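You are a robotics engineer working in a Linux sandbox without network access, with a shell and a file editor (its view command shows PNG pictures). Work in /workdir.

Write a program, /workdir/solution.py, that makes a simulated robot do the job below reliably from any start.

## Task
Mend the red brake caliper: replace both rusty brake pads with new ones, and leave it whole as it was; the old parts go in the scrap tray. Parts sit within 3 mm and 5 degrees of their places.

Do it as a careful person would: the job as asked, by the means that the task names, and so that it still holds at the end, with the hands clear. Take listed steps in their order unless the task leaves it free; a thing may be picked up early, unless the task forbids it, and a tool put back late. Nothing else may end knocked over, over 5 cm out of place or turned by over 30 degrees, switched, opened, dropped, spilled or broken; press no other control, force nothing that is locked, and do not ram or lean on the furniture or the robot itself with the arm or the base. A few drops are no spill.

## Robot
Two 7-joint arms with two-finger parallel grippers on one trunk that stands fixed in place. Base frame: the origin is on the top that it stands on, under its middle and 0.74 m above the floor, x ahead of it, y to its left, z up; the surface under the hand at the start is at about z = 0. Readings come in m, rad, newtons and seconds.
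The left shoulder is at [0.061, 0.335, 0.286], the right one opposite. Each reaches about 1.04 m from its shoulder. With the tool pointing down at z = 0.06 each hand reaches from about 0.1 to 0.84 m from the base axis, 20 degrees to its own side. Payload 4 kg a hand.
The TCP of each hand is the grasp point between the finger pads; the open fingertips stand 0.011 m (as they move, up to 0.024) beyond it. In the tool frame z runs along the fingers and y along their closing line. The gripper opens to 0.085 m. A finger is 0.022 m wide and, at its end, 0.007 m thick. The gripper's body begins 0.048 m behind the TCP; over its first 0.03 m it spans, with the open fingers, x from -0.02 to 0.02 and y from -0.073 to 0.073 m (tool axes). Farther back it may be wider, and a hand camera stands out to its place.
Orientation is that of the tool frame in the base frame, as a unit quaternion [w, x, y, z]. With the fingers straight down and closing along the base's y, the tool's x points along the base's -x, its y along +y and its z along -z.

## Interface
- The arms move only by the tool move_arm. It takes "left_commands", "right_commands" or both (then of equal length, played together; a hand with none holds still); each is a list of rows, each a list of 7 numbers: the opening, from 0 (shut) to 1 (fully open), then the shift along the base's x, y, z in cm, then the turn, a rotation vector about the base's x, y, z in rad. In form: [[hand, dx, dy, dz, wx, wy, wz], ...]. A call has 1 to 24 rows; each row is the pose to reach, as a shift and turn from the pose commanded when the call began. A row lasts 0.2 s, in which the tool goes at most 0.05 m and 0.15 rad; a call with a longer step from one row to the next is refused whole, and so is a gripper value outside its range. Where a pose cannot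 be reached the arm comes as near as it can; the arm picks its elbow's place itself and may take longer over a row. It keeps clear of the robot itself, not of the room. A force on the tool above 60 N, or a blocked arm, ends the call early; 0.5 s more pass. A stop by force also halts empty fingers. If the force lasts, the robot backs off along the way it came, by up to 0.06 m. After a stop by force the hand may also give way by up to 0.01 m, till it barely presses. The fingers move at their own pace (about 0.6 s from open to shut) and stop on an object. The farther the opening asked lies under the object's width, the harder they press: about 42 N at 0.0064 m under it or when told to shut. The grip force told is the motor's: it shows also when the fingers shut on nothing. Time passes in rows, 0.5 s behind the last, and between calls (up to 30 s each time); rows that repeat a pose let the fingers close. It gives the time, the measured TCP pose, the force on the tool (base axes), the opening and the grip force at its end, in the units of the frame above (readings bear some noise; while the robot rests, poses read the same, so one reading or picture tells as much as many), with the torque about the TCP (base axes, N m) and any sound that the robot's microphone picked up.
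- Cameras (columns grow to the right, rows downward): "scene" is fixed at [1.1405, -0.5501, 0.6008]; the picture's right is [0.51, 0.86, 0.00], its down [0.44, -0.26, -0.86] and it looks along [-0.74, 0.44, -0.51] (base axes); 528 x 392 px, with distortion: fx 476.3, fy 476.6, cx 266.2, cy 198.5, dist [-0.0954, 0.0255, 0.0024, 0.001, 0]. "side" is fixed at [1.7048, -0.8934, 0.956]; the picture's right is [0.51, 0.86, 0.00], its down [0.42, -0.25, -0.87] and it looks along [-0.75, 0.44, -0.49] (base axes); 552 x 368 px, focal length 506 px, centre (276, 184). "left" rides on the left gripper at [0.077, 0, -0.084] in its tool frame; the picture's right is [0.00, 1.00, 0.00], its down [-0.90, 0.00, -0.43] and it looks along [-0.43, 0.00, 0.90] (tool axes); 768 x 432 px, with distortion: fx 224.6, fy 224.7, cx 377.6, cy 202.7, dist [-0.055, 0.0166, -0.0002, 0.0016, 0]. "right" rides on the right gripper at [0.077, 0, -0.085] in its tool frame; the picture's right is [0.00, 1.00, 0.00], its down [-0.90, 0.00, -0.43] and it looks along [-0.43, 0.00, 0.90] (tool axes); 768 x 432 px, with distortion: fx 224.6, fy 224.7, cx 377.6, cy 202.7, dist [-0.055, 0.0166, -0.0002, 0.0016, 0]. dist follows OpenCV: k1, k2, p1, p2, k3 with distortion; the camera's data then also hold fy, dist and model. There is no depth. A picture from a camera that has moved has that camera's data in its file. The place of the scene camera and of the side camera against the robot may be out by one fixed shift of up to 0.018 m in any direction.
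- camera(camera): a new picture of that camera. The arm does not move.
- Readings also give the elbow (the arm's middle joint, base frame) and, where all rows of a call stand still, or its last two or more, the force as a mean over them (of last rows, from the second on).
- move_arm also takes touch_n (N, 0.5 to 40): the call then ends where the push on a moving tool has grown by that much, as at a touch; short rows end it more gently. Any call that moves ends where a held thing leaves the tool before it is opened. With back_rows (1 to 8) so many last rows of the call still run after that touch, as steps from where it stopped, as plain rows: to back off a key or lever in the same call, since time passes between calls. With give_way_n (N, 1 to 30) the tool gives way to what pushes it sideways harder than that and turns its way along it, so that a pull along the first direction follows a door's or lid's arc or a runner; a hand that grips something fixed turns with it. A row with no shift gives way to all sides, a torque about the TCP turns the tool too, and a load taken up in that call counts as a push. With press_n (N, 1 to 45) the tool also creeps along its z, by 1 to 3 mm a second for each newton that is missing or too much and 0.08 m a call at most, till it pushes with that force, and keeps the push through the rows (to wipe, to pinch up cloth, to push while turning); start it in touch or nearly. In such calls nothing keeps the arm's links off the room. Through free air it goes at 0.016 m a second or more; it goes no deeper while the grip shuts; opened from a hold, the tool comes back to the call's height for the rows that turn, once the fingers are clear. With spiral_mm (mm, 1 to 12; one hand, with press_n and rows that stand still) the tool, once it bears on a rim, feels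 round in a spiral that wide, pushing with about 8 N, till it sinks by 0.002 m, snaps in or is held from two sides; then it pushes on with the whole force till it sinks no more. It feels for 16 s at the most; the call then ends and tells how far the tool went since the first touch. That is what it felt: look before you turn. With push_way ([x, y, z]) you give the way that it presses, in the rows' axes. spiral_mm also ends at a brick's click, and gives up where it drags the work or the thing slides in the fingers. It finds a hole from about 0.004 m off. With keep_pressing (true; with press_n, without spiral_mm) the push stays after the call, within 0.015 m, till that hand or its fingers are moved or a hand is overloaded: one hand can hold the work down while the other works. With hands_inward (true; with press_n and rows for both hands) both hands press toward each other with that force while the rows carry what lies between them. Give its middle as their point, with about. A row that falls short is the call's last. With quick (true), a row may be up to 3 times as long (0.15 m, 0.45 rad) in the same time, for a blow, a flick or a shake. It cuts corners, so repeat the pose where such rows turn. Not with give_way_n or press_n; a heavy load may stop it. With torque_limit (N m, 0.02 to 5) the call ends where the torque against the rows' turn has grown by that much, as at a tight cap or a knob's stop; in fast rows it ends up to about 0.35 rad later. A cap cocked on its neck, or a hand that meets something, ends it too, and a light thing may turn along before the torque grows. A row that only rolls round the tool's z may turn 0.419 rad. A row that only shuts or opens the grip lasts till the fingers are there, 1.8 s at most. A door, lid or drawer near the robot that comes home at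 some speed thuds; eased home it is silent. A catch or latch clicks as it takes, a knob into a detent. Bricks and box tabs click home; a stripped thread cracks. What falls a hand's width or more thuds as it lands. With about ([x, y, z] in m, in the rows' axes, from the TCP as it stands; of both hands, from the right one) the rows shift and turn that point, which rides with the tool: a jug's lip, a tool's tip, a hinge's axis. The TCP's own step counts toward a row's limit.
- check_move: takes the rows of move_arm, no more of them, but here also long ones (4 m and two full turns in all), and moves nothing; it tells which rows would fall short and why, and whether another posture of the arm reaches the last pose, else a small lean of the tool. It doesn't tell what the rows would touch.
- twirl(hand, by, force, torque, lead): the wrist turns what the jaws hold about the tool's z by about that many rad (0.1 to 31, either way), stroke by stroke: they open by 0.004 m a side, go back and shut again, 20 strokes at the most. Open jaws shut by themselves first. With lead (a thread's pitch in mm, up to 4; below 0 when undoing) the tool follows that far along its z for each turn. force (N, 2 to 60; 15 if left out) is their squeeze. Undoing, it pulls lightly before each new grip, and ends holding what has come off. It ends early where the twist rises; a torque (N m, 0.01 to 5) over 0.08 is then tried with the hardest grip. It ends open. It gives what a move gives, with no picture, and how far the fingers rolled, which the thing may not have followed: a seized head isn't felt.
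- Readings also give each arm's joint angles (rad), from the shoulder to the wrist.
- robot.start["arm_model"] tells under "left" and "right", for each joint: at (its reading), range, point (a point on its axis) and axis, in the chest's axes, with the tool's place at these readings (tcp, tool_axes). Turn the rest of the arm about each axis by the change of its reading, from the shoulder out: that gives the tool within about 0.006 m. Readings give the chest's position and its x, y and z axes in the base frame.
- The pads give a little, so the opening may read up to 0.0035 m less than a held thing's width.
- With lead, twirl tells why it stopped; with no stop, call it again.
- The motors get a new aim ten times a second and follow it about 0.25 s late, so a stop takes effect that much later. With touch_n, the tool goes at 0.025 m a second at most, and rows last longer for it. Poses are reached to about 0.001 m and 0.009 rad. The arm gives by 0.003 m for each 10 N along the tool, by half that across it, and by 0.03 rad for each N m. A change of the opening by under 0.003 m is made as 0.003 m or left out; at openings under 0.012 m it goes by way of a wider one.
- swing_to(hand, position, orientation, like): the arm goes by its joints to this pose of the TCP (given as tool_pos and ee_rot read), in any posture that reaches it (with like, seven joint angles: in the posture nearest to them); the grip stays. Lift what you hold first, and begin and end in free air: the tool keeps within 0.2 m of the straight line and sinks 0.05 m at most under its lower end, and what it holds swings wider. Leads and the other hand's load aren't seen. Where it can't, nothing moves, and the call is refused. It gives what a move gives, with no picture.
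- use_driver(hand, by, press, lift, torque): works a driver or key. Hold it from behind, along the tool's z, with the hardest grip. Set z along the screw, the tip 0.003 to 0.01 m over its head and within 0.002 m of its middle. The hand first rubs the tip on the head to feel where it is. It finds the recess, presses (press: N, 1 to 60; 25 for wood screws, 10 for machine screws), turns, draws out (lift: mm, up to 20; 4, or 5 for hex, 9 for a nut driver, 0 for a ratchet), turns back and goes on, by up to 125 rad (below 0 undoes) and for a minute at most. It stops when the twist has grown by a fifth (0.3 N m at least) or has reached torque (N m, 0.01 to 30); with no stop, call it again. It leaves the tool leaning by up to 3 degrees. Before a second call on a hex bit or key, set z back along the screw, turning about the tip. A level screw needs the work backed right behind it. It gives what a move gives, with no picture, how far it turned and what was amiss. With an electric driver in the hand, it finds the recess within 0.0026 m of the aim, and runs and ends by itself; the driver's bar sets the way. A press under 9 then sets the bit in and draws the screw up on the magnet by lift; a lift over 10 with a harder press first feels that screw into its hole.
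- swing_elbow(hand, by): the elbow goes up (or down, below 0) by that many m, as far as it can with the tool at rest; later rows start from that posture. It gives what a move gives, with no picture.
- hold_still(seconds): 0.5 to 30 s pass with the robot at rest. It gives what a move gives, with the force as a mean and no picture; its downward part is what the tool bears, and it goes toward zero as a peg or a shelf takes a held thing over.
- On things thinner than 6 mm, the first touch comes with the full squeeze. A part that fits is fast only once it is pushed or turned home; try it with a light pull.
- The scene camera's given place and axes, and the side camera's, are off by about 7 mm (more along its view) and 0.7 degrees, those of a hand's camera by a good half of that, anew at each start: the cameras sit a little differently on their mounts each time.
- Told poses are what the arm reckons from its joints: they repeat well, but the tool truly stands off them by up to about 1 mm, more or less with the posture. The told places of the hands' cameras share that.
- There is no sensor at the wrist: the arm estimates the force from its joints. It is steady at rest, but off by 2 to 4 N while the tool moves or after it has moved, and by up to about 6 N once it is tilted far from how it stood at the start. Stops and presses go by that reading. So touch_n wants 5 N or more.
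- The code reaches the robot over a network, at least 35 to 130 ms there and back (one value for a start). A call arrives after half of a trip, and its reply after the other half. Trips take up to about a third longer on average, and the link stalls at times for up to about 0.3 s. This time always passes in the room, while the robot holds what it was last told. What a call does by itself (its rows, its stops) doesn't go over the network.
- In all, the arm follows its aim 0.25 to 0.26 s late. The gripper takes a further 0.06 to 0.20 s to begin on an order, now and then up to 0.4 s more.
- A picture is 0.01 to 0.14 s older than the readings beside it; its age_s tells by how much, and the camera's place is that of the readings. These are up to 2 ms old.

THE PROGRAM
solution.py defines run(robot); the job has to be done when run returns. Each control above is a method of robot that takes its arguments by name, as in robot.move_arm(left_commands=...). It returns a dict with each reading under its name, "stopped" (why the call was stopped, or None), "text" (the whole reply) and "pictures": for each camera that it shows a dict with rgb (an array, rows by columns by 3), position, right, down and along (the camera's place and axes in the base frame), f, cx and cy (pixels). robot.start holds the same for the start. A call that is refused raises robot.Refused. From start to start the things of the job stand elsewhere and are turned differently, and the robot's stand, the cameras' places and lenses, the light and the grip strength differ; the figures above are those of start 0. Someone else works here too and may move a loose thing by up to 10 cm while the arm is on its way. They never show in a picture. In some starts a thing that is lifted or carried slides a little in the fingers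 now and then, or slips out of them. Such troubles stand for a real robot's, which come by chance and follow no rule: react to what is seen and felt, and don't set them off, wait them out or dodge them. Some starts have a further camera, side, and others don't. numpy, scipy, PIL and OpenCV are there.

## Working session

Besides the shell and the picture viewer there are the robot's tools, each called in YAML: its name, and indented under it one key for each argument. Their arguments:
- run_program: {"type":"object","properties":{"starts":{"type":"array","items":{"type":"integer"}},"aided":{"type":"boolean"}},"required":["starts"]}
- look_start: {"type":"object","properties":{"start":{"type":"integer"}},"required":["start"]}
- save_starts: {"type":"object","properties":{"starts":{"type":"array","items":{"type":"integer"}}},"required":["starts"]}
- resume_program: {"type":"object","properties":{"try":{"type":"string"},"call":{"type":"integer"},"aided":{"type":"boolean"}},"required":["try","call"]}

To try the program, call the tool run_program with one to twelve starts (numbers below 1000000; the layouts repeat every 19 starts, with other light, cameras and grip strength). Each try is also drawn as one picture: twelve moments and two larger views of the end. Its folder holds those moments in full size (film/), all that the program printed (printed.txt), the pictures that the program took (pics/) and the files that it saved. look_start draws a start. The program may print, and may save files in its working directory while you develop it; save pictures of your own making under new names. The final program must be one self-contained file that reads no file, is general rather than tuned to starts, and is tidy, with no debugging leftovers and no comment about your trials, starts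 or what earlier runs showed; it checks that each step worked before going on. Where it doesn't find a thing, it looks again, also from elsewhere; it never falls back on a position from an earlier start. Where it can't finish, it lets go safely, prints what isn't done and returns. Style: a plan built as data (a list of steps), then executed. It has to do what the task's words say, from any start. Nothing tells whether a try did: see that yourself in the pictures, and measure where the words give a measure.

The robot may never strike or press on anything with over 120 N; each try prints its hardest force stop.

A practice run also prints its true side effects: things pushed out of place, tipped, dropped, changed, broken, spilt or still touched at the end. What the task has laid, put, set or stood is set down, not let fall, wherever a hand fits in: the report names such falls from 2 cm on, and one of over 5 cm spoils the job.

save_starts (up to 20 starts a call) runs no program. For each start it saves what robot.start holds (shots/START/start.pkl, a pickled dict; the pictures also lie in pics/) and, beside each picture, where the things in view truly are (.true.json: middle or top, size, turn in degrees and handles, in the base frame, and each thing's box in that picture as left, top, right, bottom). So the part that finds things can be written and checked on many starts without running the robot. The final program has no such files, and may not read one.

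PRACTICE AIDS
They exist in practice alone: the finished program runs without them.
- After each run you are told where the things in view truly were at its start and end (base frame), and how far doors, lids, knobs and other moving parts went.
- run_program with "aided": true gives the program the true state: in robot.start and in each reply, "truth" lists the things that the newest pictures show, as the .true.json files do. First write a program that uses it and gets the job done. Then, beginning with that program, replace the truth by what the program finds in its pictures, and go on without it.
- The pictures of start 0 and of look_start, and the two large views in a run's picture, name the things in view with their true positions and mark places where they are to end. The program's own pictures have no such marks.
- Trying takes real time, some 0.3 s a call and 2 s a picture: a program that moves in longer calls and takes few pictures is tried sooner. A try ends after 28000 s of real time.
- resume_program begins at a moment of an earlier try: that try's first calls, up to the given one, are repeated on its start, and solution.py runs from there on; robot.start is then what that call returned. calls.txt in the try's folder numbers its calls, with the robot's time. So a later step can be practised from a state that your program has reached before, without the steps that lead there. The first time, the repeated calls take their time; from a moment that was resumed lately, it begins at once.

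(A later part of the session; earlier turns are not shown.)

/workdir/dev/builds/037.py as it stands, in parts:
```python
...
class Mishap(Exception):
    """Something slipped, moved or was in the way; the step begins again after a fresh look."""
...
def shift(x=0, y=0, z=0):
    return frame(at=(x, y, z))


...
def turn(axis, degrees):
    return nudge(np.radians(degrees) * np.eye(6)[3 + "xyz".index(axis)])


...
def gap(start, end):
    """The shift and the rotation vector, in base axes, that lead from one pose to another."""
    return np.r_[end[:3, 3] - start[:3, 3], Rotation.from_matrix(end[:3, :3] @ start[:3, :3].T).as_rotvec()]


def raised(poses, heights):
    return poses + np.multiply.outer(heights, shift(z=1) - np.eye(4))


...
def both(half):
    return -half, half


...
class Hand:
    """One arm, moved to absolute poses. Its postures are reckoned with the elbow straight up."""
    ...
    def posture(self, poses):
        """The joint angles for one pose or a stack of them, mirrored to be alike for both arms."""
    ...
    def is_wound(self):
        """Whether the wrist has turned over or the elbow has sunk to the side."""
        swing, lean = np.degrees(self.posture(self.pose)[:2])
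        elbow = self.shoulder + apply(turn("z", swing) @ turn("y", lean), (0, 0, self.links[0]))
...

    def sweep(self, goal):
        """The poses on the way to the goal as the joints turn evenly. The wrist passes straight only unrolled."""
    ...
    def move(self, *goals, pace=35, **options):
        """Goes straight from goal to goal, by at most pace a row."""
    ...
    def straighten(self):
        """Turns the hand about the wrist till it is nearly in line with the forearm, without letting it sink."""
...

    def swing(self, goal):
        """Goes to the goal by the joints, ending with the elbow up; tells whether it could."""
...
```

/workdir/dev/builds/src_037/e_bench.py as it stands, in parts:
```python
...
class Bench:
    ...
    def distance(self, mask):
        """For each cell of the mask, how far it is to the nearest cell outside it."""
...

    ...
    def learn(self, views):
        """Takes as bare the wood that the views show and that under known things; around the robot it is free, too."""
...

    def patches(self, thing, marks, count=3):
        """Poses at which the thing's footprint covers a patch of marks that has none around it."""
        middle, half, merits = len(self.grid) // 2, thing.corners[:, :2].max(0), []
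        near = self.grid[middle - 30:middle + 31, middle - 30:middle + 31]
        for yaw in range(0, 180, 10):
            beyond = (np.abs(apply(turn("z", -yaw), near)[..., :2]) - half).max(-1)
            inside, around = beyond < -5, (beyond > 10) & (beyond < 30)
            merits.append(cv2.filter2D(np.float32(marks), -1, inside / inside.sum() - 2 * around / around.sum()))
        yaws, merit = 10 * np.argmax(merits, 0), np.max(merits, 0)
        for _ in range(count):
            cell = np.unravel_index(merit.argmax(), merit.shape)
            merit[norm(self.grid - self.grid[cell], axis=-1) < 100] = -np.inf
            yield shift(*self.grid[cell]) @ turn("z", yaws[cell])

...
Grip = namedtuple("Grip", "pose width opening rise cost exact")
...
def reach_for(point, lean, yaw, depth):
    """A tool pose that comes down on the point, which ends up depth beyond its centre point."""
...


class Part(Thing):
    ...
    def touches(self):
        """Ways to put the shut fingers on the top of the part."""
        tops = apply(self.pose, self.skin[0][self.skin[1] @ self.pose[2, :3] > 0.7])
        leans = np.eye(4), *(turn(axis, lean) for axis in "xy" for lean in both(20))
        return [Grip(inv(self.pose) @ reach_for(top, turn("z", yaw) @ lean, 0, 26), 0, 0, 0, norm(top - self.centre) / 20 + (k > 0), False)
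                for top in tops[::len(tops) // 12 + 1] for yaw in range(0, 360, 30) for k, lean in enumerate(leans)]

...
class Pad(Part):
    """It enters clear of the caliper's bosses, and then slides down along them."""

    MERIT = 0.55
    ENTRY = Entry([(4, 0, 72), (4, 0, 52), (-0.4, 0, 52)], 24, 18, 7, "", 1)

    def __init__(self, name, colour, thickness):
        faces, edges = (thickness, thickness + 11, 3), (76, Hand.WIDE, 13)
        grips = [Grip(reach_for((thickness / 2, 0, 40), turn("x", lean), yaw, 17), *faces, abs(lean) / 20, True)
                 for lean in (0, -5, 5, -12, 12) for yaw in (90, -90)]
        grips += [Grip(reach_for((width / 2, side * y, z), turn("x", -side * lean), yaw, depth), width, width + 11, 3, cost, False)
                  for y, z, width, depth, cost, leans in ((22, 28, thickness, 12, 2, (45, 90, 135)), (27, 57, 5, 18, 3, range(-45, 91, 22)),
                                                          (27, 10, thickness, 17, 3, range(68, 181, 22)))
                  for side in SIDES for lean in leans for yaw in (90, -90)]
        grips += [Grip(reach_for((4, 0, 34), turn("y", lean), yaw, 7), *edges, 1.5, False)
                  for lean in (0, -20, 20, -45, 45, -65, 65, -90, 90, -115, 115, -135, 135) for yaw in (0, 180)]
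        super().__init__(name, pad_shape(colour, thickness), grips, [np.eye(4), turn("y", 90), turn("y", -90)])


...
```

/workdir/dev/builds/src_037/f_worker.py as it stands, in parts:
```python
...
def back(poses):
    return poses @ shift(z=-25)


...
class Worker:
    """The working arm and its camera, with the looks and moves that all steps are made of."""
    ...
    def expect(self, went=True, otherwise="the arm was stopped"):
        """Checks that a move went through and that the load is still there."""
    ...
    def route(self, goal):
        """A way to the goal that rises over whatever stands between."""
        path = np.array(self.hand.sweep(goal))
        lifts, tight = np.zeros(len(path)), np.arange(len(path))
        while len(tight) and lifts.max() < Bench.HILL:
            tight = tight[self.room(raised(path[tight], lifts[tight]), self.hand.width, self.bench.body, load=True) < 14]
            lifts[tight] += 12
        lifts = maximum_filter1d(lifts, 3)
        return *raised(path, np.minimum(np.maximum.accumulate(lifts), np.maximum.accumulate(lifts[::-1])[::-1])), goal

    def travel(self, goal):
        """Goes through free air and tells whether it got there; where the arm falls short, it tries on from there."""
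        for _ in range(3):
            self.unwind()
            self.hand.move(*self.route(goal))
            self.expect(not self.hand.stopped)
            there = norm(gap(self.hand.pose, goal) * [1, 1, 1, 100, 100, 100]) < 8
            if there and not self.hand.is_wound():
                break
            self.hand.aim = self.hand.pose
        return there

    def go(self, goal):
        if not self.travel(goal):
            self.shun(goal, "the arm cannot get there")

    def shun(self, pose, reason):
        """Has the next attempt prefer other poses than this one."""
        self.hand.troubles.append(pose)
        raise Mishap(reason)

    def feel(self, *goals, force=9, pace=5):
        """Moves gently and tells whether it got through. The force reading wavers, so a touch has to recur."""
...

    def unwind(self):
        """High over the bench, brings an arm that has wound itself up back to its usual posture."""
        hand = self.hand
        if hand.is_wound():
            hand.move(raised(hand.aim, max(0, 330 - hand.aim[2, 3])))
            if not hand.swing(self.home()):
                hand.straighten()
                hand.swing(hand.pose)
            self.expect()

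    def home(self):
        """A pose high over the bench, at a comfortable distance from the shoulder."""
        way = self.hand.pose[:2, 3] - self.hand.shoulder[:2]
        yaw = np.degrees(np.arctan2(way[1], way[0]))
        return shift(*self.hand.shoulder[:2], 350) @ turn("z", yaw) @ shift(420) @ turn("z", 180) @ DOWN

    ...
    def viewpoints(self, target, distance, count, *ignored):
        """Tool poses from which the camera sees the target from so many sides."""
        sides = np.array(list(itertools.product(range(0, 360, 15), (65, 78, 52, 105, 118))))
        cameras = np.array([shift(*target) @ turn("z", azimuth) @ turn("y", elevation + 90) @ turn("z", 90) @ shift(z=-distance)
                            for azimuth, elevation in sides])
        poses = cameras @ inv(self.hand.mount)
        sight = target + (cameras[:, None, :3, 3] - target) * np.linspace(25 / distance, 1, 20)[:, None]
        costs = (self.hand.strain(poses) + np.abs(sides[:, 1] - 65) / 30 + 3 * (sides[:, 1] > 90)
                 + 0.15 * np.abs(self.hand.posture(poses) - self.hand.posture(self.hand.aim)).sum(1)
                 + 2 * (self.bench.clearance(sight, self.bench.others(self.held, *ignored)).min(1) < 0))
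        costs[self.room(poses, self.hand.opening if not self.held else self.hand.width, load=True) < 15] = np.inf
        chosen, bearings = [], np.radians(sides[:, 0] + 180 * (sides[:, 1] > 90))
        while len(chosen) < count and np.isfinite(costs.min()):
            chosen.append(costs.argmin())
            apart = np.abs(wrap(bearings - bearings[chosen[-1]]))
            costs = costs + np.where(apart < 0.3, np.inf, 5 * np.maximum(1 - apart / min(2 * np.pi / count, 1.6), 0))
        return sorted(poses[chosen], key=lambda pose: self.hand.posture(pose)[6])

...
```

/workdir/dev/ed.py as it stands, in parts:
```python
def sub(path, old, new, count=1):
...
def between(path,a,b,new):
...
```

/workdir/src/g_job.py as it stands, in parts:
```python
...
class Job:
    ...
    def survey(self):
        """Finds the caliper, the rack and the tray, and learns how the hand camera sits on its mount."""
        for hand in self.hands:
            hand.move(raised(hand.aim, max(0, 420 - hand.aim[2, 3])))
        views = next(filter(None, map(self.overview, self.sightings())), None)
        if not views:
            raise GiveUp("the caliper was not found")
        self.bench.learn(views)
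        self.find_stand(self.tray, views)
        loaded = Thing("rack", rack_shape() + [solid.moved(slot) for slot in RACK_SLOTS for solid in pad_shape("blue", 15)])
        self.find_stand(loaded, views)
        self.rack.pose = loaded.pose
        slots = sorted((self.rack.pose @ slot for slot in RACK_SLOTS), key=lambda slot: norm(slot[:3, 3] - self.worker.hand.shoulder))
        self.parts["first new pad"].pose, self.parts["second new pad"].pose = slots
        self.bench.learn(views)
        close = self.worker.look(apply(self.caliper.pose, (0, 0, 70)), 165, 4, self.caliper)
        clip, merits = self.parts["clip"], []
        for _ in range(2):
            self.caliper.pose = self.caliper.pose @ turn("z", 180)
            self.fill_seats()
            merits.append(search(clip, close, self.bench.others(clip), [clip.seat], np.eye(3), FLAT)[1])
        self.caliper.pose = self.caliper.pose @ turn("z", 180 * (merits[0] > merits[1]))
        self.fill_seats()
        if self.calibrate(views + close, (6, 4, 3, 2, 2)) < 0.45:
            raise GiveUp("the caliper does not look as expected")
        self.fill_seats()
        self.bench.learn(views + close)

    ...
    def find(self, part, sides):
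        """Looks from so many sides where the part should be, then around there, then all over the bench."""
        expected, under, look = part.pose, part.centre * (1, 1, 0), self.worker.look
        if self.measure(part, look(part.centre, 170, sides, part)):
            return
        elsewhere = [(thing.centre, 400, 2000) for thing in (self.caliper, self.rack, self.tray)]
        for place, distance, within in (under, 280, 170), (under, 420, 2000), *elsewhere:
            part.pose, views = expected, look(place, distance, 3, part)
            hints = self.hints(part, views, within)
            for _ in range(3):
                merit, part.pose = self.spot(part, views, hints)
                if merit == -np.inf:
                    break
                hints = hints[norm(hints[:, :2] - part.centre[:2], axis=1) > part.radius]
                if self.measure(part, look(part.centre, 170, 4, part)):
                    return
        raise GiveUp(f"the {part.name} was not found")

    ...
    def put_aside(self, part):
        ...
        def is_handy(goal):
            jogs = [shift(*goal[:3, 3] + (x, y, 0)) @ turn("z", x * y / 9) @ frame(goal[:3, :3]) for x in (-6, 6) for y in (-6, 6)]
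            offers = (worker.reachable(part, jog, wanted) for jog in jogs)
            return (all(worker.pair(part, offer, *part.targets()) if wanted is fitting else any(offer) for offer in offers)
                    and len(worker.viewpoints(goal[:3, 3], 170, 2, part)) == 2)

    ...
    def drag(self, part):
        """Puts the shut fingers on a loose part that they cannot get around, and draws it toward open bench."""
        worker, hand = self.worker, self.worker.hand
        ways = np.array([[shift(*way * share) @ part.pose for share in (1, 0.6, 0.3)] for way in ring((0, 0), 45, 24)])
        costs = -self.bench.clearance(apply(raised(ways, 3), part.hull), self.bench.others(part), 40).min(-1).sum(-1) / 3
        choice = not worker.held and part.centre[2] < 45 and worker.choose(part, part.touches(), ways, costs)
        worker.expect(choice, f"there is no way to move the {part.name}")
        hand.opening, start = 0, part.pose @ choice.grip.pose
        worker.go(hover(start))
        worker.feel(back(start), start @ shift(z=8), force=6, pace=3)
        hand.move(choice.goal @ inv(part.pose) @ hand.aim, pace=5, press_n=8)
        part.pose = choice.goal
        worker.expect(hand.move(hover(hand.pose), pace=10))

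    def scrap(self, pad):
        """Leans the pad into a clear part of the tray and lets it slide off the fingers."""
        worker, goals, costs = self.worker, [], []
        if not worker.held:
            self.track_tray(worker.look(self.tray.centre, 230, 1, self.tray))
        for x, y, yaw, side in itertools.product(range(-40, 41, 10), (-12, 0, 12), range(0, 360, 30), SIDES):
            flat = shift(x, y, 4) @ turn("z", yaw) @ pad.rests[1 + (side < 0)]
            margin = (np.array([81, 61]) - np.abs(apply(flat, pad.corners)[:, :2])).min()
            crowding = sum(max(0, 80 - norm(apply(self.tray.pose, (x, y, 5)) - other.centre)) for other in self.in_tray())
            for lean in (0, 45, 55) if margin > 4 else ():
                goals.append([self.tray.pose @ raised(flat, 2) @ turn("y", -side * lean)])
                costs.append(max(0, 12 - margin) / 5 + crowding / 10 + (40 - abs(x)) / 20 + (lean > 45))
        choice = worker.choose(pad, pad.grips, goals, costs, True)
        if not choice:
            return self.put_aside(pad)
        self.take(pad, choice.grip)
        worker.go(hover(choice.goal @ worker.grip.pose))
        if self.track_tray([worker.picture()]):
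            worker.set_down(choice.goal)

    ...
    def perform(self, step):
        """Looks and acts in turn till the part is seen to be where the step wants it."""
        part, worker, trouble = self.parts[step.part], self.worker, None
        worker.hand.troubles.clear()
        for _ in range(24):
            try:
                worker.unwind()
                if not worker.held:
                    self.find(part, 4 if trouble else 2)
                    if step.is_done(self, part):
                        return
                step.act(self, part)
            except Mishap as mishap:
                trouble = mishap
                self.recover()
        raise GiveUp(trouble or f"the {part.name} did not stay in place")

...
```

```bash
cd /workdir && ls runs/037_start195/v | tail -42 | tr '\n' ' '; cat src/c_vision.py
```

```text
0306.pkl 0309.pkl 0313.pkl 0316.pkl 0318.pkl 0337.pkl 0339.pkl 0341.pkl 0359.pkl 0361.pkl 0363.pkl 0365.pkl 0368.pkl 0370.pkl 0372.pkl 0376.pkl 0380.pkl 0384.pkl 0387.pkl 0390.pkl 0394.pkl 0398.pkl 0402.pkl 0405.pkl 0408.pkl 0412.pkl 0416.pkl 0420.pkl 0422.pkl 0425.pkl 0428.pkl 0430.pkl 0433.pkl 0435.pkl 0437.pkl 0439.pkl 0443.pkl 0446.pkl 0449.pkl 0451.pkl 0453.pkl 0455.pkl 

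# --------------------------------------------------------------------------------------- vision

# Redness, blueness and brightness (logarithms, against the bench's wood): middle and tolerance.
PALETTE = {
    "wood": ((0, 0, 0), (0.09, 0.14, 1.2)),
    "red": ((0.85, 0.2, -0.7), (0.5, 0.35, 1.6)),
    "blue": ((-0.7, 0.9, -0.6), (0.45, 0.45, 1.4)),
    "rust": ((0.2, 0.08, -0.75), (0.18, 0.14, 0.9)),
    "gold": ((0.05, -0.55, -0.2), (0.3, 0.36, 1.8)),
    "slate": ((-0.3, 0.4, -0.6), (0.12, 0.13, 1.0)),
    "steel": ((-0.2, 0.29, 0.15), (0.14, 0.17, 1.3)),
    "pale": ((-0.2, 0.27, 0.25), (0.12, 0.15, 0.7)),
    "dark": ((-0.17, 0.26, -1.1), (0.16, 0.18, 1.0)),
}
UNEXPLAINED = 0.4

# How far a thing may shift along and turn about each axis in a fit.
FLAT = np.array([1, 1, 0, 0, 0, 0.02])
FREE = np.array([1, 1, 1, 0.02, 0.02, 0.02])
SLACK = np.array([0.5, 0.5, 0.5, 0.004, 0.004, 0.004])
ALONG = np.array([1, 0, 0, 0, 0, 0])


def tones(rgb):
    red, green, blue = np.moveaxis(np.log(np.maximum(rgb, 0) + 6), -1, 0)
    return np.stack([red - green, blue - green, green], -1)


def likeness(tone, colour):
    middle, tolerance = np.float32(PALETTE[colour])
    return 1 / (1 + (((tone - middle) / tolerance) ** 2).sum(-1) ** 2)


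def cast(things, origin, rays):
    """For each ray, the colour of the first solid that it meets and how many ray lengths away."""
    colour, depth = np.full(len(rays), "", "U8"), np.full(len(rays), np.inf)
    for thing in things:
        start, ways = apply(inv(thing.pose), origin), rays @ thing.pose[:3, :3]
        near = np.flatnonzero(norm(np.cross(ways, thing.middle - start), axis=1) < thing.radius * norm(ways, axis=1))
        for solid in thing.solids if len(near) else ():
            slope = ways[near] @ solid.planes[:, :3].T + 1e-12
            reach = -(solid.planes[:, :3] @ start + solid.planes[:, 3]) / slope
            enter = np.where(slope < 0, reach, -np.inf).max(1)
            hit = (0 < enter) & (enter < np.where(slope > 0, reach, np.inf).min(1)) & (enter < depth[near])
            colour[near[hit]], depth[near[hit]] = solid.colour, enter[hit]
    return colour, depth


class View:
    """One picture without its distortion, with the pose of the camera that took it."""

    def __init__(self, picture, hand=None):
        self.focal = np.array([picture["f"], picture.get("fy", picture["f"])])
        self.centre = np.array([picture["cx"], picture["cy"]])
        self.size = np.array(picture["rgb"].shape[1::-1])
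        matrix = np.vstack([np.c_[np.diag(self.focal), self.centre], [0, 0, 1]])
        maps = cv2.initUndistortRectifyMap(matrix, np.array(picture.get("dist", np.zeros(5)), float), None, matrix,
                                           self.size.tolist(), cv2.CV_32F)
        self.rgb = cv2.remap(picture["rgb"], *maps, cv2.INTER_CUBIC, borderMode=cv2.BORDER_REPLICATE).astype(np.float32)
        axes = Rotation.from_matrix(np.c_[picture["right"], picture["down"], picture["along"]]).as_matrix()
        self.pose = frame(axes, 1000 * np.array(picture["position"]))
        self.fingers = [Thing("hand", hand_shape(hand.width), hand.pose)] if hand else []
        self.tones = tones(cv2.GaussianBlur(self.rgb, (0, 0), 0.6))

    def wood(self):
        """The tone of the bench: the commonest among the warm ones."""
        tone = self.tones[::4, ::4].reshape(-1, 3)
        tone = tone[(tone[:, 0] < 0.45) & (tone[:, 1] > -0.6) & (tone[:, 2] > 4)]
        warmth = tone[:, 0] - tone[:, 1]
        wood = np.median(tone[warmth > np.percentile(warmth, 85)], 0)
        for _ in range(3):
            wood = np.median(tone[likeness(tone - wood, "wood") > 0.5], 0)
        return wood

    def project(self, points):
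        """The pixels of points, and their depths."""
        local = apply(inv(self.pose), points)
        return local[..., :2] / np.maximum(local[..., 2:], 1) * self.focal + self.centre, local[..., 2]

    def shows(self, pixels, border=0):
        return np.all((pixels >= border) & (pixels <= self.size - 1 - border), -1)

    def rays(self, pixels):
        return np.c_[(pixels - self.centre) / self.focal, np.ones(len(pixels))] @ self.pose[:3, :3].T

    def cast(self, things, pixels):
        return cast([*things, *self.fingers], self.pose[:3, 3], self.rays(pixels))

    def outline(self, thing, others):
        """Points on the thing's visible borders: their places, pixels, outward normals and colours."""
        found = []
        for solid in thing.solids:
            points = apply(thing.pose, solid.points)
            pixels, depth = self.project(points)
            if not solid.crisp or depth.min() < 20:
                continue
            first = cv2.convexHull(pixels.astype(np.float32), returnPoints=False).ravel()
            second = np.roll(first, -1)
            ways = pixels[second] - pixels[first]
            marks = np.r_[0, np.cumsum(norm(ways, axis=1))]
            spots = np.arange(1, marks[-1], max(2, marks[-1] / 150))
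            edge = np.searchsorted(marks, spots) - 1
            share = ((spots - marks[edge]) / np.diff(marks)[edge])[:, None]
            found.append((points[first[edge]] * (1 - share) + points[second[edge]] * share,
                          ways[edge, ::-1] * [1, -1] / np.diff(marks)[edge, None], np.full(len(edge), solid.colour, "U8")))
        if not found:
            return (), (), (), ()
        points, normals, own = map(np.concatenate, zip(*found))
        pixels, depth = self.project(points)
        probes = pixels + np.array([-2, -0.4, 0.6, 2.5])[:, None, None] * normals
        colour, far = (a.reshape(4, -1) for a in self.cast([thing, *others], probes.reshape(-1, 2)))
        keep = (self.shows(pixels, 8) & (colour[:2] == own).all(0) & (far[1] > depth - 12)
                & ((colour[2:] != own) & (colour[2:] != "hand") & (far[2:] > depth - 3)).all(0))
        return points[keep], pixels[keep], normals[keep], own[keep]

    def edges(self, pixels, normals, colours, reach):
        """How far along each normal the nearest edge lies that has the colour inside, and how clear it is."""
        steps = np.arange(-reach - 1, reach + 1.01, 0.5)
        line = pixels[:, None] + normals[:, None] * steps[:, None]
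        profile = sum(cv2.remap(self.rgb, (line + side * normals[:, None, ::-1] * [-1, 1]).astype(np.float32), None,
                                cv2.INTER_CUBIC) for side in (-1, 0, 1)) / 3
        change = norm(profile[:, 2:] - profile[:, :-2], axis=2)
        before, here, after = change[:, :-2], change[:, 1:-1], change[:, 2:]
        tone = cv2.remap(self.tones, line.astype(np.float32), None, cv2.INTER_LINEAR)
        own = sum(likeness(tone, colour) * (colours == colour)[:, None] for colour in set(colours))
        merit = (np.minimum(here, 40) * (here >= np.maximum(before, after)) * (own[:, :-4] > own[:, 4:] - 0.1)
                 * np.exp(-1.4 * (steps[2:-2] / reach) ** 2))
        best = np.arange(len(pixels)), merit.argmax(1)
        before, here, after = before[best], here[best], after[best]
        return (steps[2:-2][best[1]] + 0.25 * (before - after) / np.minimum(before - 2 * here + after, -1e-6),
                np.minimum(here / 25, 1) * (merit[best] > 3))


def refine(thing, views, others, pivot, spread, lens_spread=(0,) * 6, reaches=(4, 3, 2, 2)):
    """Moves the thing till its outline lies on the pictures' edges.

    It may shift along and turn about the pivot's axes by about spread; with lens_spread, the camera
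    moves on its mount too. Gives the share of the outline that lies on edges, and the camera's move.
    """
    scale, total = np.r_[spread, lens_spread].astype(float), np.zeros(12)
    start, cameras, fit = thing.pose, [view.pose for view in views], 0
    for reach in reaches:
        rows = []
        for view in views:
            points, pixels, normals, colours = view.outline(thing, others)
            if len(points):
                seen, held = apply(inv(view.pose), points), apply(inv(pivot), points)
                slope = normals * view.focal / seen[:, 2:]
                slope = np.c_[slope, -(slope * seen[:, :2]).sum(1) / seen[:, 2]]
                turned = slope @ view.pose[:3, :3].T @ pivot[:3, :3]
                rows.append(np.c_[turned, np.cross(held, turned), -slope, -np.cross(seen, slope),
                                  np.transpose(view.edges(pixels, normals, colours, reach))])
        if not rows:
            break
        rows = np.vstack(rows)
        slopes, offsets, trust, step = rows[:, :12] * scale, rows[:, 12], rows[:, 13], np.zeros(12)
        for _ in range(8):
            weights = trust / (1 + ((offsets - slopes @ step) / max(0.7, reach / 3)) ** 2) ** 2
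            step = np.linalg.solve(slopes.T * weights @ slopes + np.eye(12), slopes.T * weights @ offsets - total)
        total += step
        fit = np.mean(trust * (np.abs(offsets - slopes @ step) < 1))
        thing.pose = pivot @ nudge((total * scale)[:6]) @ inv(pivot) @ start
        for view, camera in zip(views, cameras):
            view.pose = camera @ nudge((total * scale)[6:])
    return fit, nudge((total * scale)[6:])


def best_fit(thing, views, others, starts, spread, axes=np.eye(3), reaches=(6, 4, 3, 2)):
    """Refines the thing from each of the starts, leaves it at the best result and gives that one's fit."""
    results = []
    for start in starts:
        thing.pose = start
        results.append((refine(thing, views, others, frame(axes, thing.centre), spread, reaches=reaches)[0], thing.pose))
    fit, thing.pose = max(results, key=lambda result: result[0])
    return fit


class Evidence:
    """How much better a thing at some pose explains one view than the scene without it does."""

    def __init__(self, view, thing, others, places, margin, is_bare):
        self.view = view
        points, normals, colours, self.area = thing.skin
        coloured = np.isin(colours, list(PALETTE))
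        self.points, self.normals = points[coloured], normals[coloured]
        self.matt = ~np.isin(colours[coloured], ("steel", "gold"))
        names, self.colours = np.unique(colours[coloured], return_inverse=True)
        pixels, depth = view.project(places)
        pad = (thing.radius + margin) * 1.4 * view.focal / np.maximum(depth, 30)[:, None]
        self.low = np.clip((pixels - pad).min(0), 0, view.size - 2).astype(int)
        high = np.clip((pixels + pad).max(0), self.low + 1, view.size).astype(int)
        self.stride = int(np.sqrt(np.prod(high - self.low) / 90000)) + 1
        grid = np.stack(np.meshgrid(*map(np.arange, self.low, high, [self.stride] * 2)), -1)
        tone, pixels = view.tones[grid[..., 1], grid[..., 0]], grid.reshape(-1, 2)
        expected, depth = view.cast(others, pixels)
        rays, origin = view.rays(pixels), view.pose[:3, 3]
        bench = -origin[2] / np.minimum(rays[:, 2], -1e-3)
        if is_bare:
            expected[(expected == "") & is_bare(origin + rays * bench[:, None], origin)] = "wood"
        expected, self.depth = expected.reshape(grid.shape[:2]), np.minimum(depth, bench).reshape(grid.shape[:2])
        explained = np.float32(np.where(np.isin(expected, list(PALETTE)) | (not is_bare), UNEXPLAINED, 1))
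        for colour in set(expected.ravel()) & set(PALETTE):
            near = cv2.dilate(np.uint8(expected == colour), np.ones((5, 5) if self.stride == 1 else (3, 3))) > 0
            explained[near] = np.maximum(likeness(tone[near], colour), explained[near])
        self.match = np.array([likeness(tone, name) for name in names])
        self.gain = self.match - explained
        self.surprise = self.gain[list(names).index(thing.solids[0].colour)]

    def hints(self, count):
        """Points of the known scene in front of which the thing's main colour shows unexpectedly, each with its ray."""
        weights = np.maximum(np.minimum(cv2.blur(self.surprise, (2, 2)), self.surprise) - 0.15, 0).ravel().astype(float) ** 2
        cells = np.searchsorted(np.cumsum(weights), weights.sum() * np.arange(0.5, count) / count) if weights.any() else []
        row, column = np.unravel_index(np.int32(cells), self.depth.shape)
        rays = self.view.rays(np.c_[column, row] * self.stride + self.low)
        return np.c_[self.view.pose[:3, 3] + rays * self.depth[row, column, None], rays / rays[:, 2:]]

    def weigh(self, poses):
        """For each pose, in pixels: the gain, the area of the right colour, and the area in sight.

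        Shiny faces do not count where they mirror the bench.
        """
        relative = (inv(self.view.pose) @ poses).astype(np.float32)
        seen = apply(relative, self.points)
        facing = -np.einsum("nij,nij->ni", seen, self.normals @ np.swapaxes(relative[:, :3, :3], 1, 2))
        depth = np.maximum(seen[..., 2], 20)
        cells = np.rint((seen[..., :2] / depth[..., None] * self.view.focal + self.view.centre - self.low) / self.stride)
        column, row = np.moveaxis(np.clip(cells, 0, np.array(self.depth.shape[::-1]) - 1).astype(int), -1, 0)
        visible = (column == cells[..., 0]) & (row == cells[..., 1]) & (depth < self.depth[row, column] + 3)
        visible &= self.matt | (seen @ self.view.pose[2, :3] + 2 * facing * (poses[:, 2, :3] @ self.normals.T) > 0)
        area = np.maximum(facing, 0) * visible * self.area * self.view.focal.prod() / depth ** 3
        return np.stack([(area * self.gain[self.colours, row, column]).sum(1),
                         (area * self.match[self.colours, row, column]).sum(1), area.sum(1)], -1)


def search(thing, views, others, guesses, axes, spread, is_bare=None):
    """Moves the thing to the pose near one of the guesses that explains the views best.

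    It may shift along and turn about the axes by about spread. Gives the gain for each pixel that the
    thing covers, and the share of those that have the right colour.
    """
    guesses, random = np.array(guesses), np.random.default_rng(0)
    places = apply(guesses, thing.middle[None])[:, 0]
    evidence = [Evidence(view, thing, others, places, 3 * max(spread[:3]), is_bare) for view in views]

    def weigh(poses):
        batches = np.array_split(poses, len(poses) // 1000 + 1)
        return np.vstack([sum((e.weigh(batch) for e in evidence), np.zeros((len(batch), 3))) for batch in batches])

    best = guesses[np.argsort(-weigh(guesses)[:, 0])[:24]]
    for round_ in range(12 if np.any(spread) else 0):
        tries = max(30, 160 // len(best))
        steps = random.normal(size=(len(best), tries, 2, 3)) * np.reshape(spread, (2, 3)) * 0.78 ** round_ @ axes.T
        steps[:, 0] = 0
        turns = Rotation.from_rotvec(steps[:, :, 1].reshape(-1, 3)).as_matrix().reshape(len(best), tries, 3, 3)
        poses = np.repeat(best[:, None], tries, 1)
        poses[..., :3, :3] = turns @ poses[..., :3, :3]
        poses[..., :3, 3] += steps[:, :, 0] + (best[:, None, :3, :3] - poses[..., :3, :3]) @ thing.middle
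        gains = weigh(poses.reshape(-1, 4, 4))[:, 0].reshape(len(best), tries)
        order = np.argsort(-gains.max(1))[:max(2, int(len(best) * 0.75))]
        best = poses[order, gains.argmax(1)[order]]
    thing.pose = best[0]
    gain, match, area = weigh(best[:1])[0]
    return gain / (area + 30), match / (area + 30)
```

```bash
cd /workdir && cat > /tmp/ed1.py <<'E'
exec(open('/workdir/dev/ed.py').read())
sub('e_bench.py','''    def patches(self, thing, marks, count=3):''','''    def slope(self, place):
        """Takes the hills around a place as leaning back, the way a sign does."""
        self.learn([])
        near = norm(self.grid - place, axis=-1) < 200
        self.hills[near] = np.minimum(self.hills, 2.5 * self.distance(~self.free))[near]

    def patches(self, thing, marks, count=3):''')
sub('e_bench.py','''        leans = np.eye(4), *(turn(axis, lean) for axis in "xy" for lean in both(20))
        return [Grip(inv(self.pose) @ reach_for(top, turn("z", yaw) @ lean, 0, 26), 0, 0, 0, norm(top - self.centre) / 20 + (k > 0), False)
                for top in tops[::len(tops) // 12 + 1] for yaw in range(0, 360, 30) for k, lean in enumerate(leans)]''',
'''        leans = ("x", 0), *itertools.product("xy", (-20, 20, -38, 38))
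        return [Grip(inv(self.pose) @ reach_for(top, turn("z", yaw) @ turn(*lean), 0, 27), 0, 0, 0,
                     norm(top - self.centre) / 20 + abs(lean[1]) / 20, False)
                for top in tops[::len(tops) // 12 + 1] for yaw in range(0, 360, 30) for lean in leans]''')
sub('e_bench.py','24, 18, 7, "", 1)','24, 18, 15, "", 1)')
sub('f_worker.py','''        """A way to the goal that rises over whatever stands between."""
        path = np.array(self.hand.sweep(goal))
''','''        """A way to the goal that does not swing far out, and rises over whatever stands between."""
        path = np.array(self.hand.sweep(goal))
        outward = path[:, :2, 3] - self.hand.shoulder[:2]
        reach = norm(outward, axis=1, keepdims=True)
        path[:, :2, 3] -= outward * np.maximum(1 - reach[[0, -1]].max(initial=550) / reach, 0)
''')
between('f_worker.py','    def travel(self, goal):','    def shun(self','''    def travel(self, goal):
        """Goes through free air and tells whether it got there; where the arm falls short, it tries anew."""
        hand = self.hand
        for attempt in range(3):
            if attempt > 1 or hand.is_wound():
                self.unwind()
            hand.move(*self.route(goal))
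            self.expect()
            if hand.stopped:
                self.shun(goal, "the arm was stopped")
            there = norm(gap(hand.pose, goal) * [1, 1, 1, 100, 100, 100]) < 8
            if there and not hand.is_wound():
                break
            hand.aim = hand.pose
        if not there:
            hand.troubles.append(goal)
        return there

    def go(self, goal):
        self.expect(self.travel(goal), "the arm cannot get there")

''')
between('f_worker.py','    def unwind(self):','    def home(self','''    def unwind(self):
        """Draws the hand back and, high over the bench, brings the arm to its usual posture."""
        hand = self.hand
        hand.move(back(hand.aim), raised(back(hand.aim), max(0, 310 - hand.aim[2, 3])))
        if not hand.swing(self.home()):
            hand.straighten()
            hand.swing(hand.pose)
        self.expect()

''')
sub('f_worker.py','self.hand.opening if not self.held else self.hand.width, load=True','self.hand.width if self.held else Hand.WIDE, load=True')
sub('g_job.py','''                worker.unwind()
                if not worker.held:''','''                if worker.hand.is_wound():
                    worker.unwind()
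                if not worker.held:''')
sub('g_job.py','len(worker.viewpoints(goal[:3, 3], 170, 2, part)) == 2)','len(Worker(worker.hand, self.bench).viewpoints(goal[:3, 3], 170, 2, part)) == 2)')
sub('g_job.py','''            hints = self.hints(part, views, within)
            for _ in range(3):''','''            self.bench.learn(views)
            hints = self.hints(part, views, within)
            for _ in range(3):''')
sub('g_job.py','''        worker.expect(choice, f"there is no way to move the {part.name}")
''','''        if not choice:
            self.bench.slope(part.centre)
            raise Mishap(f"there is no way to move the {part.name}")
''')
sub('g_job.py','''        worker.feel(back(start), start @ shift(z=8), force=6, pace=3)
        hand.move(choice.goal @ inv(part.pose) @ hand.aim, pace=5, press_n=8)''','''        worker.feel(raised(start, 20), raised(start, -8), force=6, pace=3)
        hand.move(choice.goal @ inv(part.pose) @ hand.aim, pace=5, press_n=8, push_way=[0, 0, -1])''')
E
cat dev/ed.py; python3 /tmp/ed1.py; sed -n '/def travel/,/def shun/p' src/f_worker.py | head -30; ls runs/037_start199/v | awk '$1>"0436" && $1<"0448"' | tr '\n' ' '; ls runs/037_start189/v | awk '$1>"0854" && $1<"0860"' | tr '\n' ' '
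```

```text
def sub(path, old, new, count=1):
    path='/workdir/src/'+path; s=open(path).read()
    assert old in s, (path, old[:60])
    open(path,'w').write(s.replace(old,new) if count==0 else s.replace(old,new,count))
def between(path,a,b,new):
    path='/workdir/src/'+path; s=open(path).read(); i=s.index(a); j=s.index(b,i)
    open(path,'w').write(s[:i]+new+s[j:])
    def travel(self, goal):
        """Goes through free air and tells whether it got there; where the arm falls short, it tries anew."""
        hand = self.hand
        for attempt in range(3):
            if attempt > 1 or hand.is_wound():
                self.unwind()
            hand.move(*self.route(goal))
            self.expect()
            if hand.stopped:
                self.shun(goal, "the arm was stopped")
            there = norm(gap(hand.pose, goal) * [1, 1, 1, 100, 100, 100]) < 8
            if there and not hand.is_wound():
                break
            hand.aim = hand.pose
        if not there:
            hand.troubles.append(goal)
        return there

    def go(self, goal):
        self.expect(self.travel(goal), "the arm cannot get there")

    def shun(self, pose, reason):
0440.pkl 0442.pkl 0444.pkl 0446.pkl 0855.pkl 0858.pkl 
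```

```bash
cd /workdir && (timeout 500 python3 dev/mock2.py "037_start199:first new pad:6:440,442,444,446" "037_start189:clip:11:855,858" 2>&1 | cut -c1-170 > /tmp/a.txt &  timeout 500 python3 dev/mock2.py "037_start195:first new pad:6:376,380" 2>&1 | cut -c1-170; wait; cat /tmp/a.txt)
```

```text
## 037_start195:first new pad:6:376,380 False [555.9  24.4  -7. ] err [ -0.1   0.4 -15. ] ypr [ 73.3 -69.2 -89.6]
fit the first new pad
      mast/hill -16.477674297156597 [555.9 -13.7  93.8]
   none 0s
   grip [ 30.9 -38.4   3.2] w 0 c 3.3 z [-0.3  0.5 -0.8] goal [586.4 -32.3 -14.1] z [-0.3  0.5 -0.8] strain 0.0 5.7s
   none 0s
   grip [ 36.5 -29.4  18.2] w 0 c 1.9 z [-0.2  0.3 -0.9] goal [631.4 -32.3 -14.1] z [-0.2  0.3 -0.9] strain 0.0 4.3s
   none 0s
   grip [ 35.6 -31.7  22.3] w 0 c 1.9 z [ 0.   0.3 -0.9] goal [674.9 -43.9 -14.1] z [ 0.   0.3 -0.9] strain 0.0 3.0s
      UNREACHABLE [660.7 -41.6 218.9] [ 0.3  1.2  0.   0.   0.2  2.  -1.6]
      UNREACHABLE [660.6 -41.4 190.7] [ 0.4  1.3  0.   0.   0.2  2.  -2.1]
   none 0s
   grip [ 40.2 -29.7  15.2] w 0 c 1.4 z [ 0.  0. -1.] goal [719.9 -43.9 -14.1] z [ 0.  0. -1.] strain 0.0 2.2s
   none 0s
   grip [ 40.2 -24.   24.9] w 0 c 0.9 z [-0.  0. -1.] goal [676.4 -55.6 -14.1] z [-0.  0. -1.] strain 0.0 1.4s
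      mast/hill -40.94350030530404 [650.3 -56.5  24.1]
   none 0s
   grip [ 40.2 -24.   24.9] w 0 c 0.9 z [ 0.  0. -1.] goal [721.4 -55.6 -14.1] z [ 0.  0. -1.] strain 0.0 3.0s
      UNREACHABLE [688.7 -44.2 241.3] [ 0.4  1.2  0.   0.  -0.   1.9  0.2]
   none 0s
   grip [ 40.2 -24.   24.9] w 0 c 0.9 z [-0. -0. -1.] goal [676.4 -55.6 -14.1] z [-0. -0. -1.] strain 0.0 1.9s
   none 0s
   grip [ 40.2 -24.   24.9] w 0 c 0.9 z [ 0.  0. -1.] goal [721.4 -55.6 -14.1] z [ 0.  0. -1.] strain 0.0 2.4s
      UNREACHABLE [688.7 -44.2 241.3] [ 0.4  1.2  0.   0.  -0.   1.9  0.2]
   none 0s
   grip [ 40.2 -24.   24.9] w 0 c 0.9 z [-0. -0. -1.] goal [676.4 -55.6 -14.1] z [-0. -0. -1.] strain 0.0 2.5s
   none 0s
   grip [ 40.2 -24.   24.9] w 0 c 0.9 z [ 0.  0. -1.] goal [721.4 -55.6 -14.1] z [ 0.  0. -1.] strain 0.0 2.5s
      UNREACHABLE [688.7 -44.2 241.3] [ 0.4  1.2  0.   0.  -0.   1.9  0.2]
   none 0s
   grip [ 40.2 -24.   24.9] w 0 c 0.9 z [-0. -0. -1.] goal [676.4 -55.6 -14.1] z [-0. -0. -1.] strain 0.0 2.0s
   none 0s
   grip [ 40.2 -24.   24.9] w 0 c 0.9 z [ 0.  0. -1.] goal [721.4 -55.6 -14.1] z [ 0.  0. -1.] strain 0.0 1.9s
      UNREACHABLE [688.7 -44.2 241.3] [ 0.4  1.2  0.   0.  -0.   1.9  0.2]
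   none 0s
   grip [ 40.2 -24.   24.9] w 0 c 0.9 z [-0. -0. -1.] goal [676.4 -55.6 -14.1] z [-0. -0. -1.] strain 0.0 1.5s
   none 0s
   grip [ 40.2 -24.   24.9] w 0 c 0.9 z [ 0.  0. -1.] goal [721.4 -55.6 -14.1] z [ 0.  0. -1.] strain 0.0 1.9s
      UNREACHABLE [688.7 -44.2 241.3] [ 0.4  1.2  0.   0.  -0.   1.9  0.2]
   none 0s
   grip [ 40.2 -24.   24.9] w 0 c 0.9 z [-0. -0. -1.] goal [676.4 -55.6 -14.1] z [-0. -0. -1.] strain 0.0 1.5s
   none 0s
   grip [ 40.2 -24.   24.9] w 0 c 0.9 z [ 0.  0. -1.] goal [721.4 -55.6 -14.1] z [ 0.  0. -1.] strain 0.0 1.9s
      UNREACHABLE [688.7 -44.2 241.3] [ 0.4  1.2  0.   0.  -0.   1.9  0.2]
   none 0s
   grip [ 40.2 -24.   24.9] w 0 c 0.9 z [-0. -0. -1.] goal [676.4 -55.6 -14.1] z [-0. -0. -1.] strain 0.0 1.5s
   none 0s
   grip [ 40.2 -24.   24.9] w 0 c 0.9 z [ 0.  0. -1.] goal [721.4 -55.6 -14.1] z [ 0.  0. -1.] strain 0.0 1.9s
      UNREACHABLE [688.7 -44.2 241.3] [ 0.4  1.2  0.   0.  -0.   1.9  0.2]
   none 0s
   grip [ 40.2 -24.   24.9] w 0 c 0.9 z [-0. -0. -1.] goal [676.4 -55.6 -14.1] z [-0. -0. -1.] strain 0.0 1.6s
   none 0s
   grip [ 40.2 -24.   24.9] w 0 c 0.9 z [ 0.  0. -1.] goal [721.4 -55.6 -14.1] z [ 0.  0. -1.] strain 0.0 2.2s
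      UNREACHABLE [688.7 -44.2 241.3] [ 0.4  1.2  0.   0.  -0.   1.9  0.2]
   none 0s
   grip [ 40.2 -24.   24.9] w 0 c 0.9 z [-0. -0. -1.] goal [676.4 -55.6 -14.1] z [-0. -0. -1.] strain 0.0 1.6s
   none 0s
   grip [ 40.2 -24.   24.9] w 0 c 0.9 z [ 0.  0. -1.] goal [721.4 -55.6 -14.1] z [ 0.  0. -1.] strain 0.0 2.1s
      UNREACHABLE [688.7 -44.2 241.3] [ 0.4  1.2  0.   0.  -0.   1.9  0.2]
   none 0s
   grip [ 40.2 -24.   24.9] w 0 c 0.9 z [-0. -0. -1.] goal [676.4 -55.6 -14.1] z [-0. -0. -1.] strain 0.0 1.6s
   none 0s
   grip [ 40.2 -24.   24.9] w 0 c 0.9 z [ 0.  0. -1.] goal [721.4 -55.6 -14.1] z [ 0.  0. -1.] strain 0.0 2.0s
GIVE UP fit the first new pad the first new pad did not stay in place
cpu 82
<sys>:0: UserWarning: Gimbal lock detected. Setting third angle to zero since it is not possible to uniquely determine all angles.
## 037_start199:first new pad:6:440,442,444,446 True [539.1  28.8   7.6] err None ypr [90.8 90.   0. ]
fit the first new pad
   none 0s
   grip [-21.3  40.7  54.6] w 0 c 3.6 z [ 0.6 -0.  -0.8] goal [496.1 -15.3  15.1] z [ 0.6 -0.  -0.8] strain 0.0 3.2s
      UNREACHABLE [532.7 -19.1 334.8] [-0.8  0.2  0.   2.   1.5  0.4 -3.1]
      UNREACHABLE [480.9 -10.7 277.1] [-1.   0.3  0.   2.   1.1  0.6  3.1]
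   none 0s
   grip [-27.   24.1  54.4] w 0 c 1.7 z [-0. -0. -1.] goal [452.6 -27.   15.1] z [-0. -0. -1.] strain 0.0 2.9s
   none 0s
   grip [-27.   24.1  54.4] w 0 c 1.7 z [ 0.  0. -1.] goal [409.1 -38.6  15.1] z [ 0.  0. -1.] strain 0.0 3.1s
   none 0s
   grip [-4.3 -0.  37. ] w 76 c 1.5 z [ 0.  -0.4 -0.9] goal [712.8 281.9   0. ] z [ 0.9 -0.2 -0.4] strain 0.0 0.6s
   grip [ 7.5  0.  57. ] w 15 c 0.0 z [ 0.  0. -1.] goal [503.9 134.5  40. ] z [-0.  0. -1.] strain 0.0 0.0s
cpu 19 185 first_new_pad 686.0 256.0
## 037_start189:clip:11:855,858 True [876.7  10.2   3.1] err [-0.3  0.2  0.1] ypr [-143.1   90.     0. ]
snap the clip on
   none 0s
   grip [-22.4 -17.5   3.6] w 0 c 2.1 z [ 0.5 -0.3 -0.8] goal [921.7  10.2   3.1] z [ 0.5 -0.3 -0.8] strain 0.0 0.0s
   none 0s
   grip [-22.4 -17.5   3.6] w 0 c 2.1 z [ 0.5 -0.3 -0.8] goal [933.4  53.7   3.1] z [ 0.5 -0.3 -0.8] strain 0.0 0.0s
   none 0s
   grip [-22.4 -17.5   3.6] w 0 c 2.1 z [ 0.5 -0.3 -0.8] goal [921.7  10.2   3.1] z [ 0.5 -0.3 -0.8] strain 0.0 0.0s
   none 0s
   grip [-22.4 -17.5   3.6] w 0 c 2.1 z [ 0.5 -0.3 -0.8] goal [933.4  53.7   3.1] z [ 0.5 -0.3 -0.8] strain 0.0 0.0s
   none 0s
   grip [-22.4 -17.5   3.6] w 0 c 2.1 z [ 0.5 -0.3 -0.8] goal [921.7  10.2   3.1] z [ 0.5 -0.3 -0.8] strain 0.0 0.0s
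   none 0s
   grip [-22.4 -17.5   3.6] w 0 c 2.1 z [ 0.5 -0.3 -0.8] goal [933.4  53.7   3.1] z [ 0.5 -0.3 -0.8] strain 0.0 0.0s
   none 0s
   grip [-22.4 -17.5   3.6] w 0 c 2.1 z [ 0.5 -0.3 -0.8] goal [921.7  10.2   3.1] z [ 0.5 -0.3 -0.8] strain 0.0 0.0s
   none 0s
   grip [-22.4 -17.5   3.6] w 0 c 2.1 z [ 0.5 -0.3 -0.8] goal [933.4  53.7   3.1] z [ 0.5 -0.3 -0.8] strain 0.0 0.0s
   none 0s
   grip [-22.4 -17.5   3.6] w 0 c 2.1 z [ 0.5 -0.3 -0.8] goal [921.7  10.2   3.1] z [ 0.5 -0.3 -0.8] strain 0.0 0.0s
   none 0s
   grip [-22.4 -17.5   3.6] w 0 c 2.1 z [ 0.5 -0.3 -0.8] goal [933.4  53.7   3.1] z [ 0.5 -0.3 -0.8] strain 0.0 0.0s
   none 0s
   grip [-22.4 -17.5   3.6] w 0 c 2.1 z [ 0.5 -0.3 -0.8] goal [921.7  10.2   3.1] z [ 0.5 -0.3 -0.8] strain 0.0 0.0s
   none 0s
   grip [-22.4 -17.5   3.6] w 0 c 2.1 z [ 0.5 -0.3 -0.8] goal [933.4  53.7   3.1] z [ 0.5 -0.3 -0.8] strain 0.0 0.0s
   none 0s
   grip [-22.4 -17.5   3.6] w 0 c 2.1 z [ 0.5 -0.3 -0.8] goal [921.7  10.2   3.1] z [ 0.5 -0.3 -0.8] strain 0.0 0.0s
   none 0s
   grip [-22.4 -17.5   3.6] w 0 c 2.1 z [ 0.5 -0.3 -0.8] goal [933.4  53.7   3.1] z [ 0.5 -0.3 -0.8] strain 0.0 0.0s
   none 0s
   grip [-22.4 -17.5   3.6] w 0 c 2.1 z [ 0.5 -0.3 -0.8] goal [921.7  10.2   3.1] z [ 0.5 -0.3 -0.8] strain 0.0 0.0s
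   none 0s
   grip [-22.4 -17.5   3.6] w 0 c 2.1 z [ 0.5 -0.3 -0.8] goal [933.4  53.7   3.1] z [ 0.5 -0.3 -0.8] strain 0.0 0.0s
   none 0s
   grip [-22.4 -17.5   3.6] w 0 c 2.1 z [ 0.5 -0.3 -0.8] goal [921.7  10.2   3.1] z [ 0.5 -0.3 -0.8] strain 0.0 0.0s
   none 0s
   grip [-22.4 -17.5   3.6] w 0 c 2.1 z [ 0.5 -0.3 -0.8] goal [933.4  53.7   3.1] z [ 0.5 -0.3 -0.8] strain 0.0 0.0s
   none 0s
   grip [-22.4 -17.5   3.6] w 0 c 2.1 z [ 0.5 -0.3 -0.8] goal [921.7  10.2   3.1] z [ 0.5 -0.3 -0.8] strain 0.0 0.0s
   none 0s
   grip [-22.4 -17.5   3.6] w 0 c 2.1 z [ 0.5 -0.3 -0.8] goal [933.4  53.7   3.1] z [ 0.5 -0.3 -0.8] strain 0.0 0.0s
   none 0s
   grip [-22.4 -17.5   3.6] w 0 c 2.1 z [ 0.5 -0.3 -0.8] goal [921.7  10.2   3.1] z [ 0.5 -0.3 -0.8] strain 0.0 0.0s
   none 0s
   grip [-22.4 -17.5   3.6] w 0 c 2.1 z [ 0.5 -0.3 -0.8] goal [933.4  53.7   3.1] z [ 0.5 -0.3 -0.8] strain 0.0 0.0s
   none 0s
   grip [-22.4 -17.5   3.6] w 0 c 2.1 z [ 0.5 -0.3 -0.8] goal [921.7  10.2   3.1] z [ 0.5 -0.3 -0.8] strain 0.0 0.0s
   none 0s
   grip [-22.4 -17.5   3.6] w 0 c 2.1 z [ 0.5 -0.3 -0.8] goal [933.4  53.7   3.1] z [ 0.5 -0.3 -0.8] strain 0.0 0.0s
GIVE UP snap the clip on the clip did not stay in place
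cpu 10
```

```bash
cd /workdir && cat dev/e27.py; python3 dev/e27.py "037_start195:first new pad:m:376,380" 2>&1 | tail -12 | cut -c1-170
```

```text
# run:part:m|s:calls  -> measure or spot from the saved belief
exec(open('/workdir/dev/lib.py').read())
np.set_printoptions(precision=1)
_s=search; LAST=[]
def search(t,*a,**k): r=_s(t,*a,**k); LAST.append(round(float(r[0]),2)); return r
_j=Job.judge; M=[]
def judge(s,*a): r=_j(s,*a); M.append(round(float(r[0]),2)); return r
Job.judge=judge
def far(job,p,vs,within):
    m,p.pose=job.spot(p,vs,job.hints(p,vs,within)); return m
ims=[]
for a in sys.argv[1:]:
    run,name,kind,cs=a.split(':')[:4]; run=run if '_' in run else '028_start'+run; cs=[int(c) for c in cs.split(',')]
    vs=[load(run,x)[1] for x in cs]; job=load(run,cs[0])[0]; p=job.parts[name]; job.worker.held=None
    ts=[t for v in vs for t in v.truth if t['name']==[x for k,x in _NAMES.items() if name.endswith(k)][0]]
    ts=[t for t in ts if not any(norm(1e3*np.array(t['centre'])-o.centre)<6 for o in job.parts.values() if o is not p and o.pose is not None and type(o) is type(p))]
    if not ts: print(a,'not in view'); continue
    t=ts[0]; T=1e3*np.array(t['centre'])
    if len(a.split(':'))>4: p.pose=shift(*T+eval(a.split(':')[4])-p.centre)@p.pose
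    prior=p.centre; LAST.clear(); M.clear(); t0=time.time()
    r=job.measure(p,vs) if kind=='m' else far(job,p,vs,170 if kind=="s" else 2000)
    print(a,'prior',prior,'true',T,t['yaw'],t['tilt'],'->',r,p.centre-T,'ypr',Rotation.from_matrix(p.pose[:3,:3]).as_euler('ZYX',True),'tilt %.0f'%np.degrees(np.arccos(np.clip(p.pose[2,2],-1,1))),LAST[-3:],M,'%.0fs'%(time.time()-t0))
    ims+=[draw(v,[p],job.bench.others(p),around=T,half=70,scale=2) for v in vs[:3]]+[np.zeros((280,280,3),np.uint8)]*max(0,3-len(vs))
W=6; ims+=[ims[0]*0]*(-len(ims)%W)
from PIL import Image
Image.fromarray(np.vstack([np.hstack(ims[i:i+W]) for i in range(0,len(ims),W)])).save('/tmp/m.png')
037_start195:first new pad:m:376,380 prior [552.  -17.2 -10.7] true [556.  24.   8.] -17.0 90 -> False [ -0.1   0.4 -15. ] ypr [ 73.3 -69.2 -89.6] tilt 90 [0.33, 0.34, 0.
```

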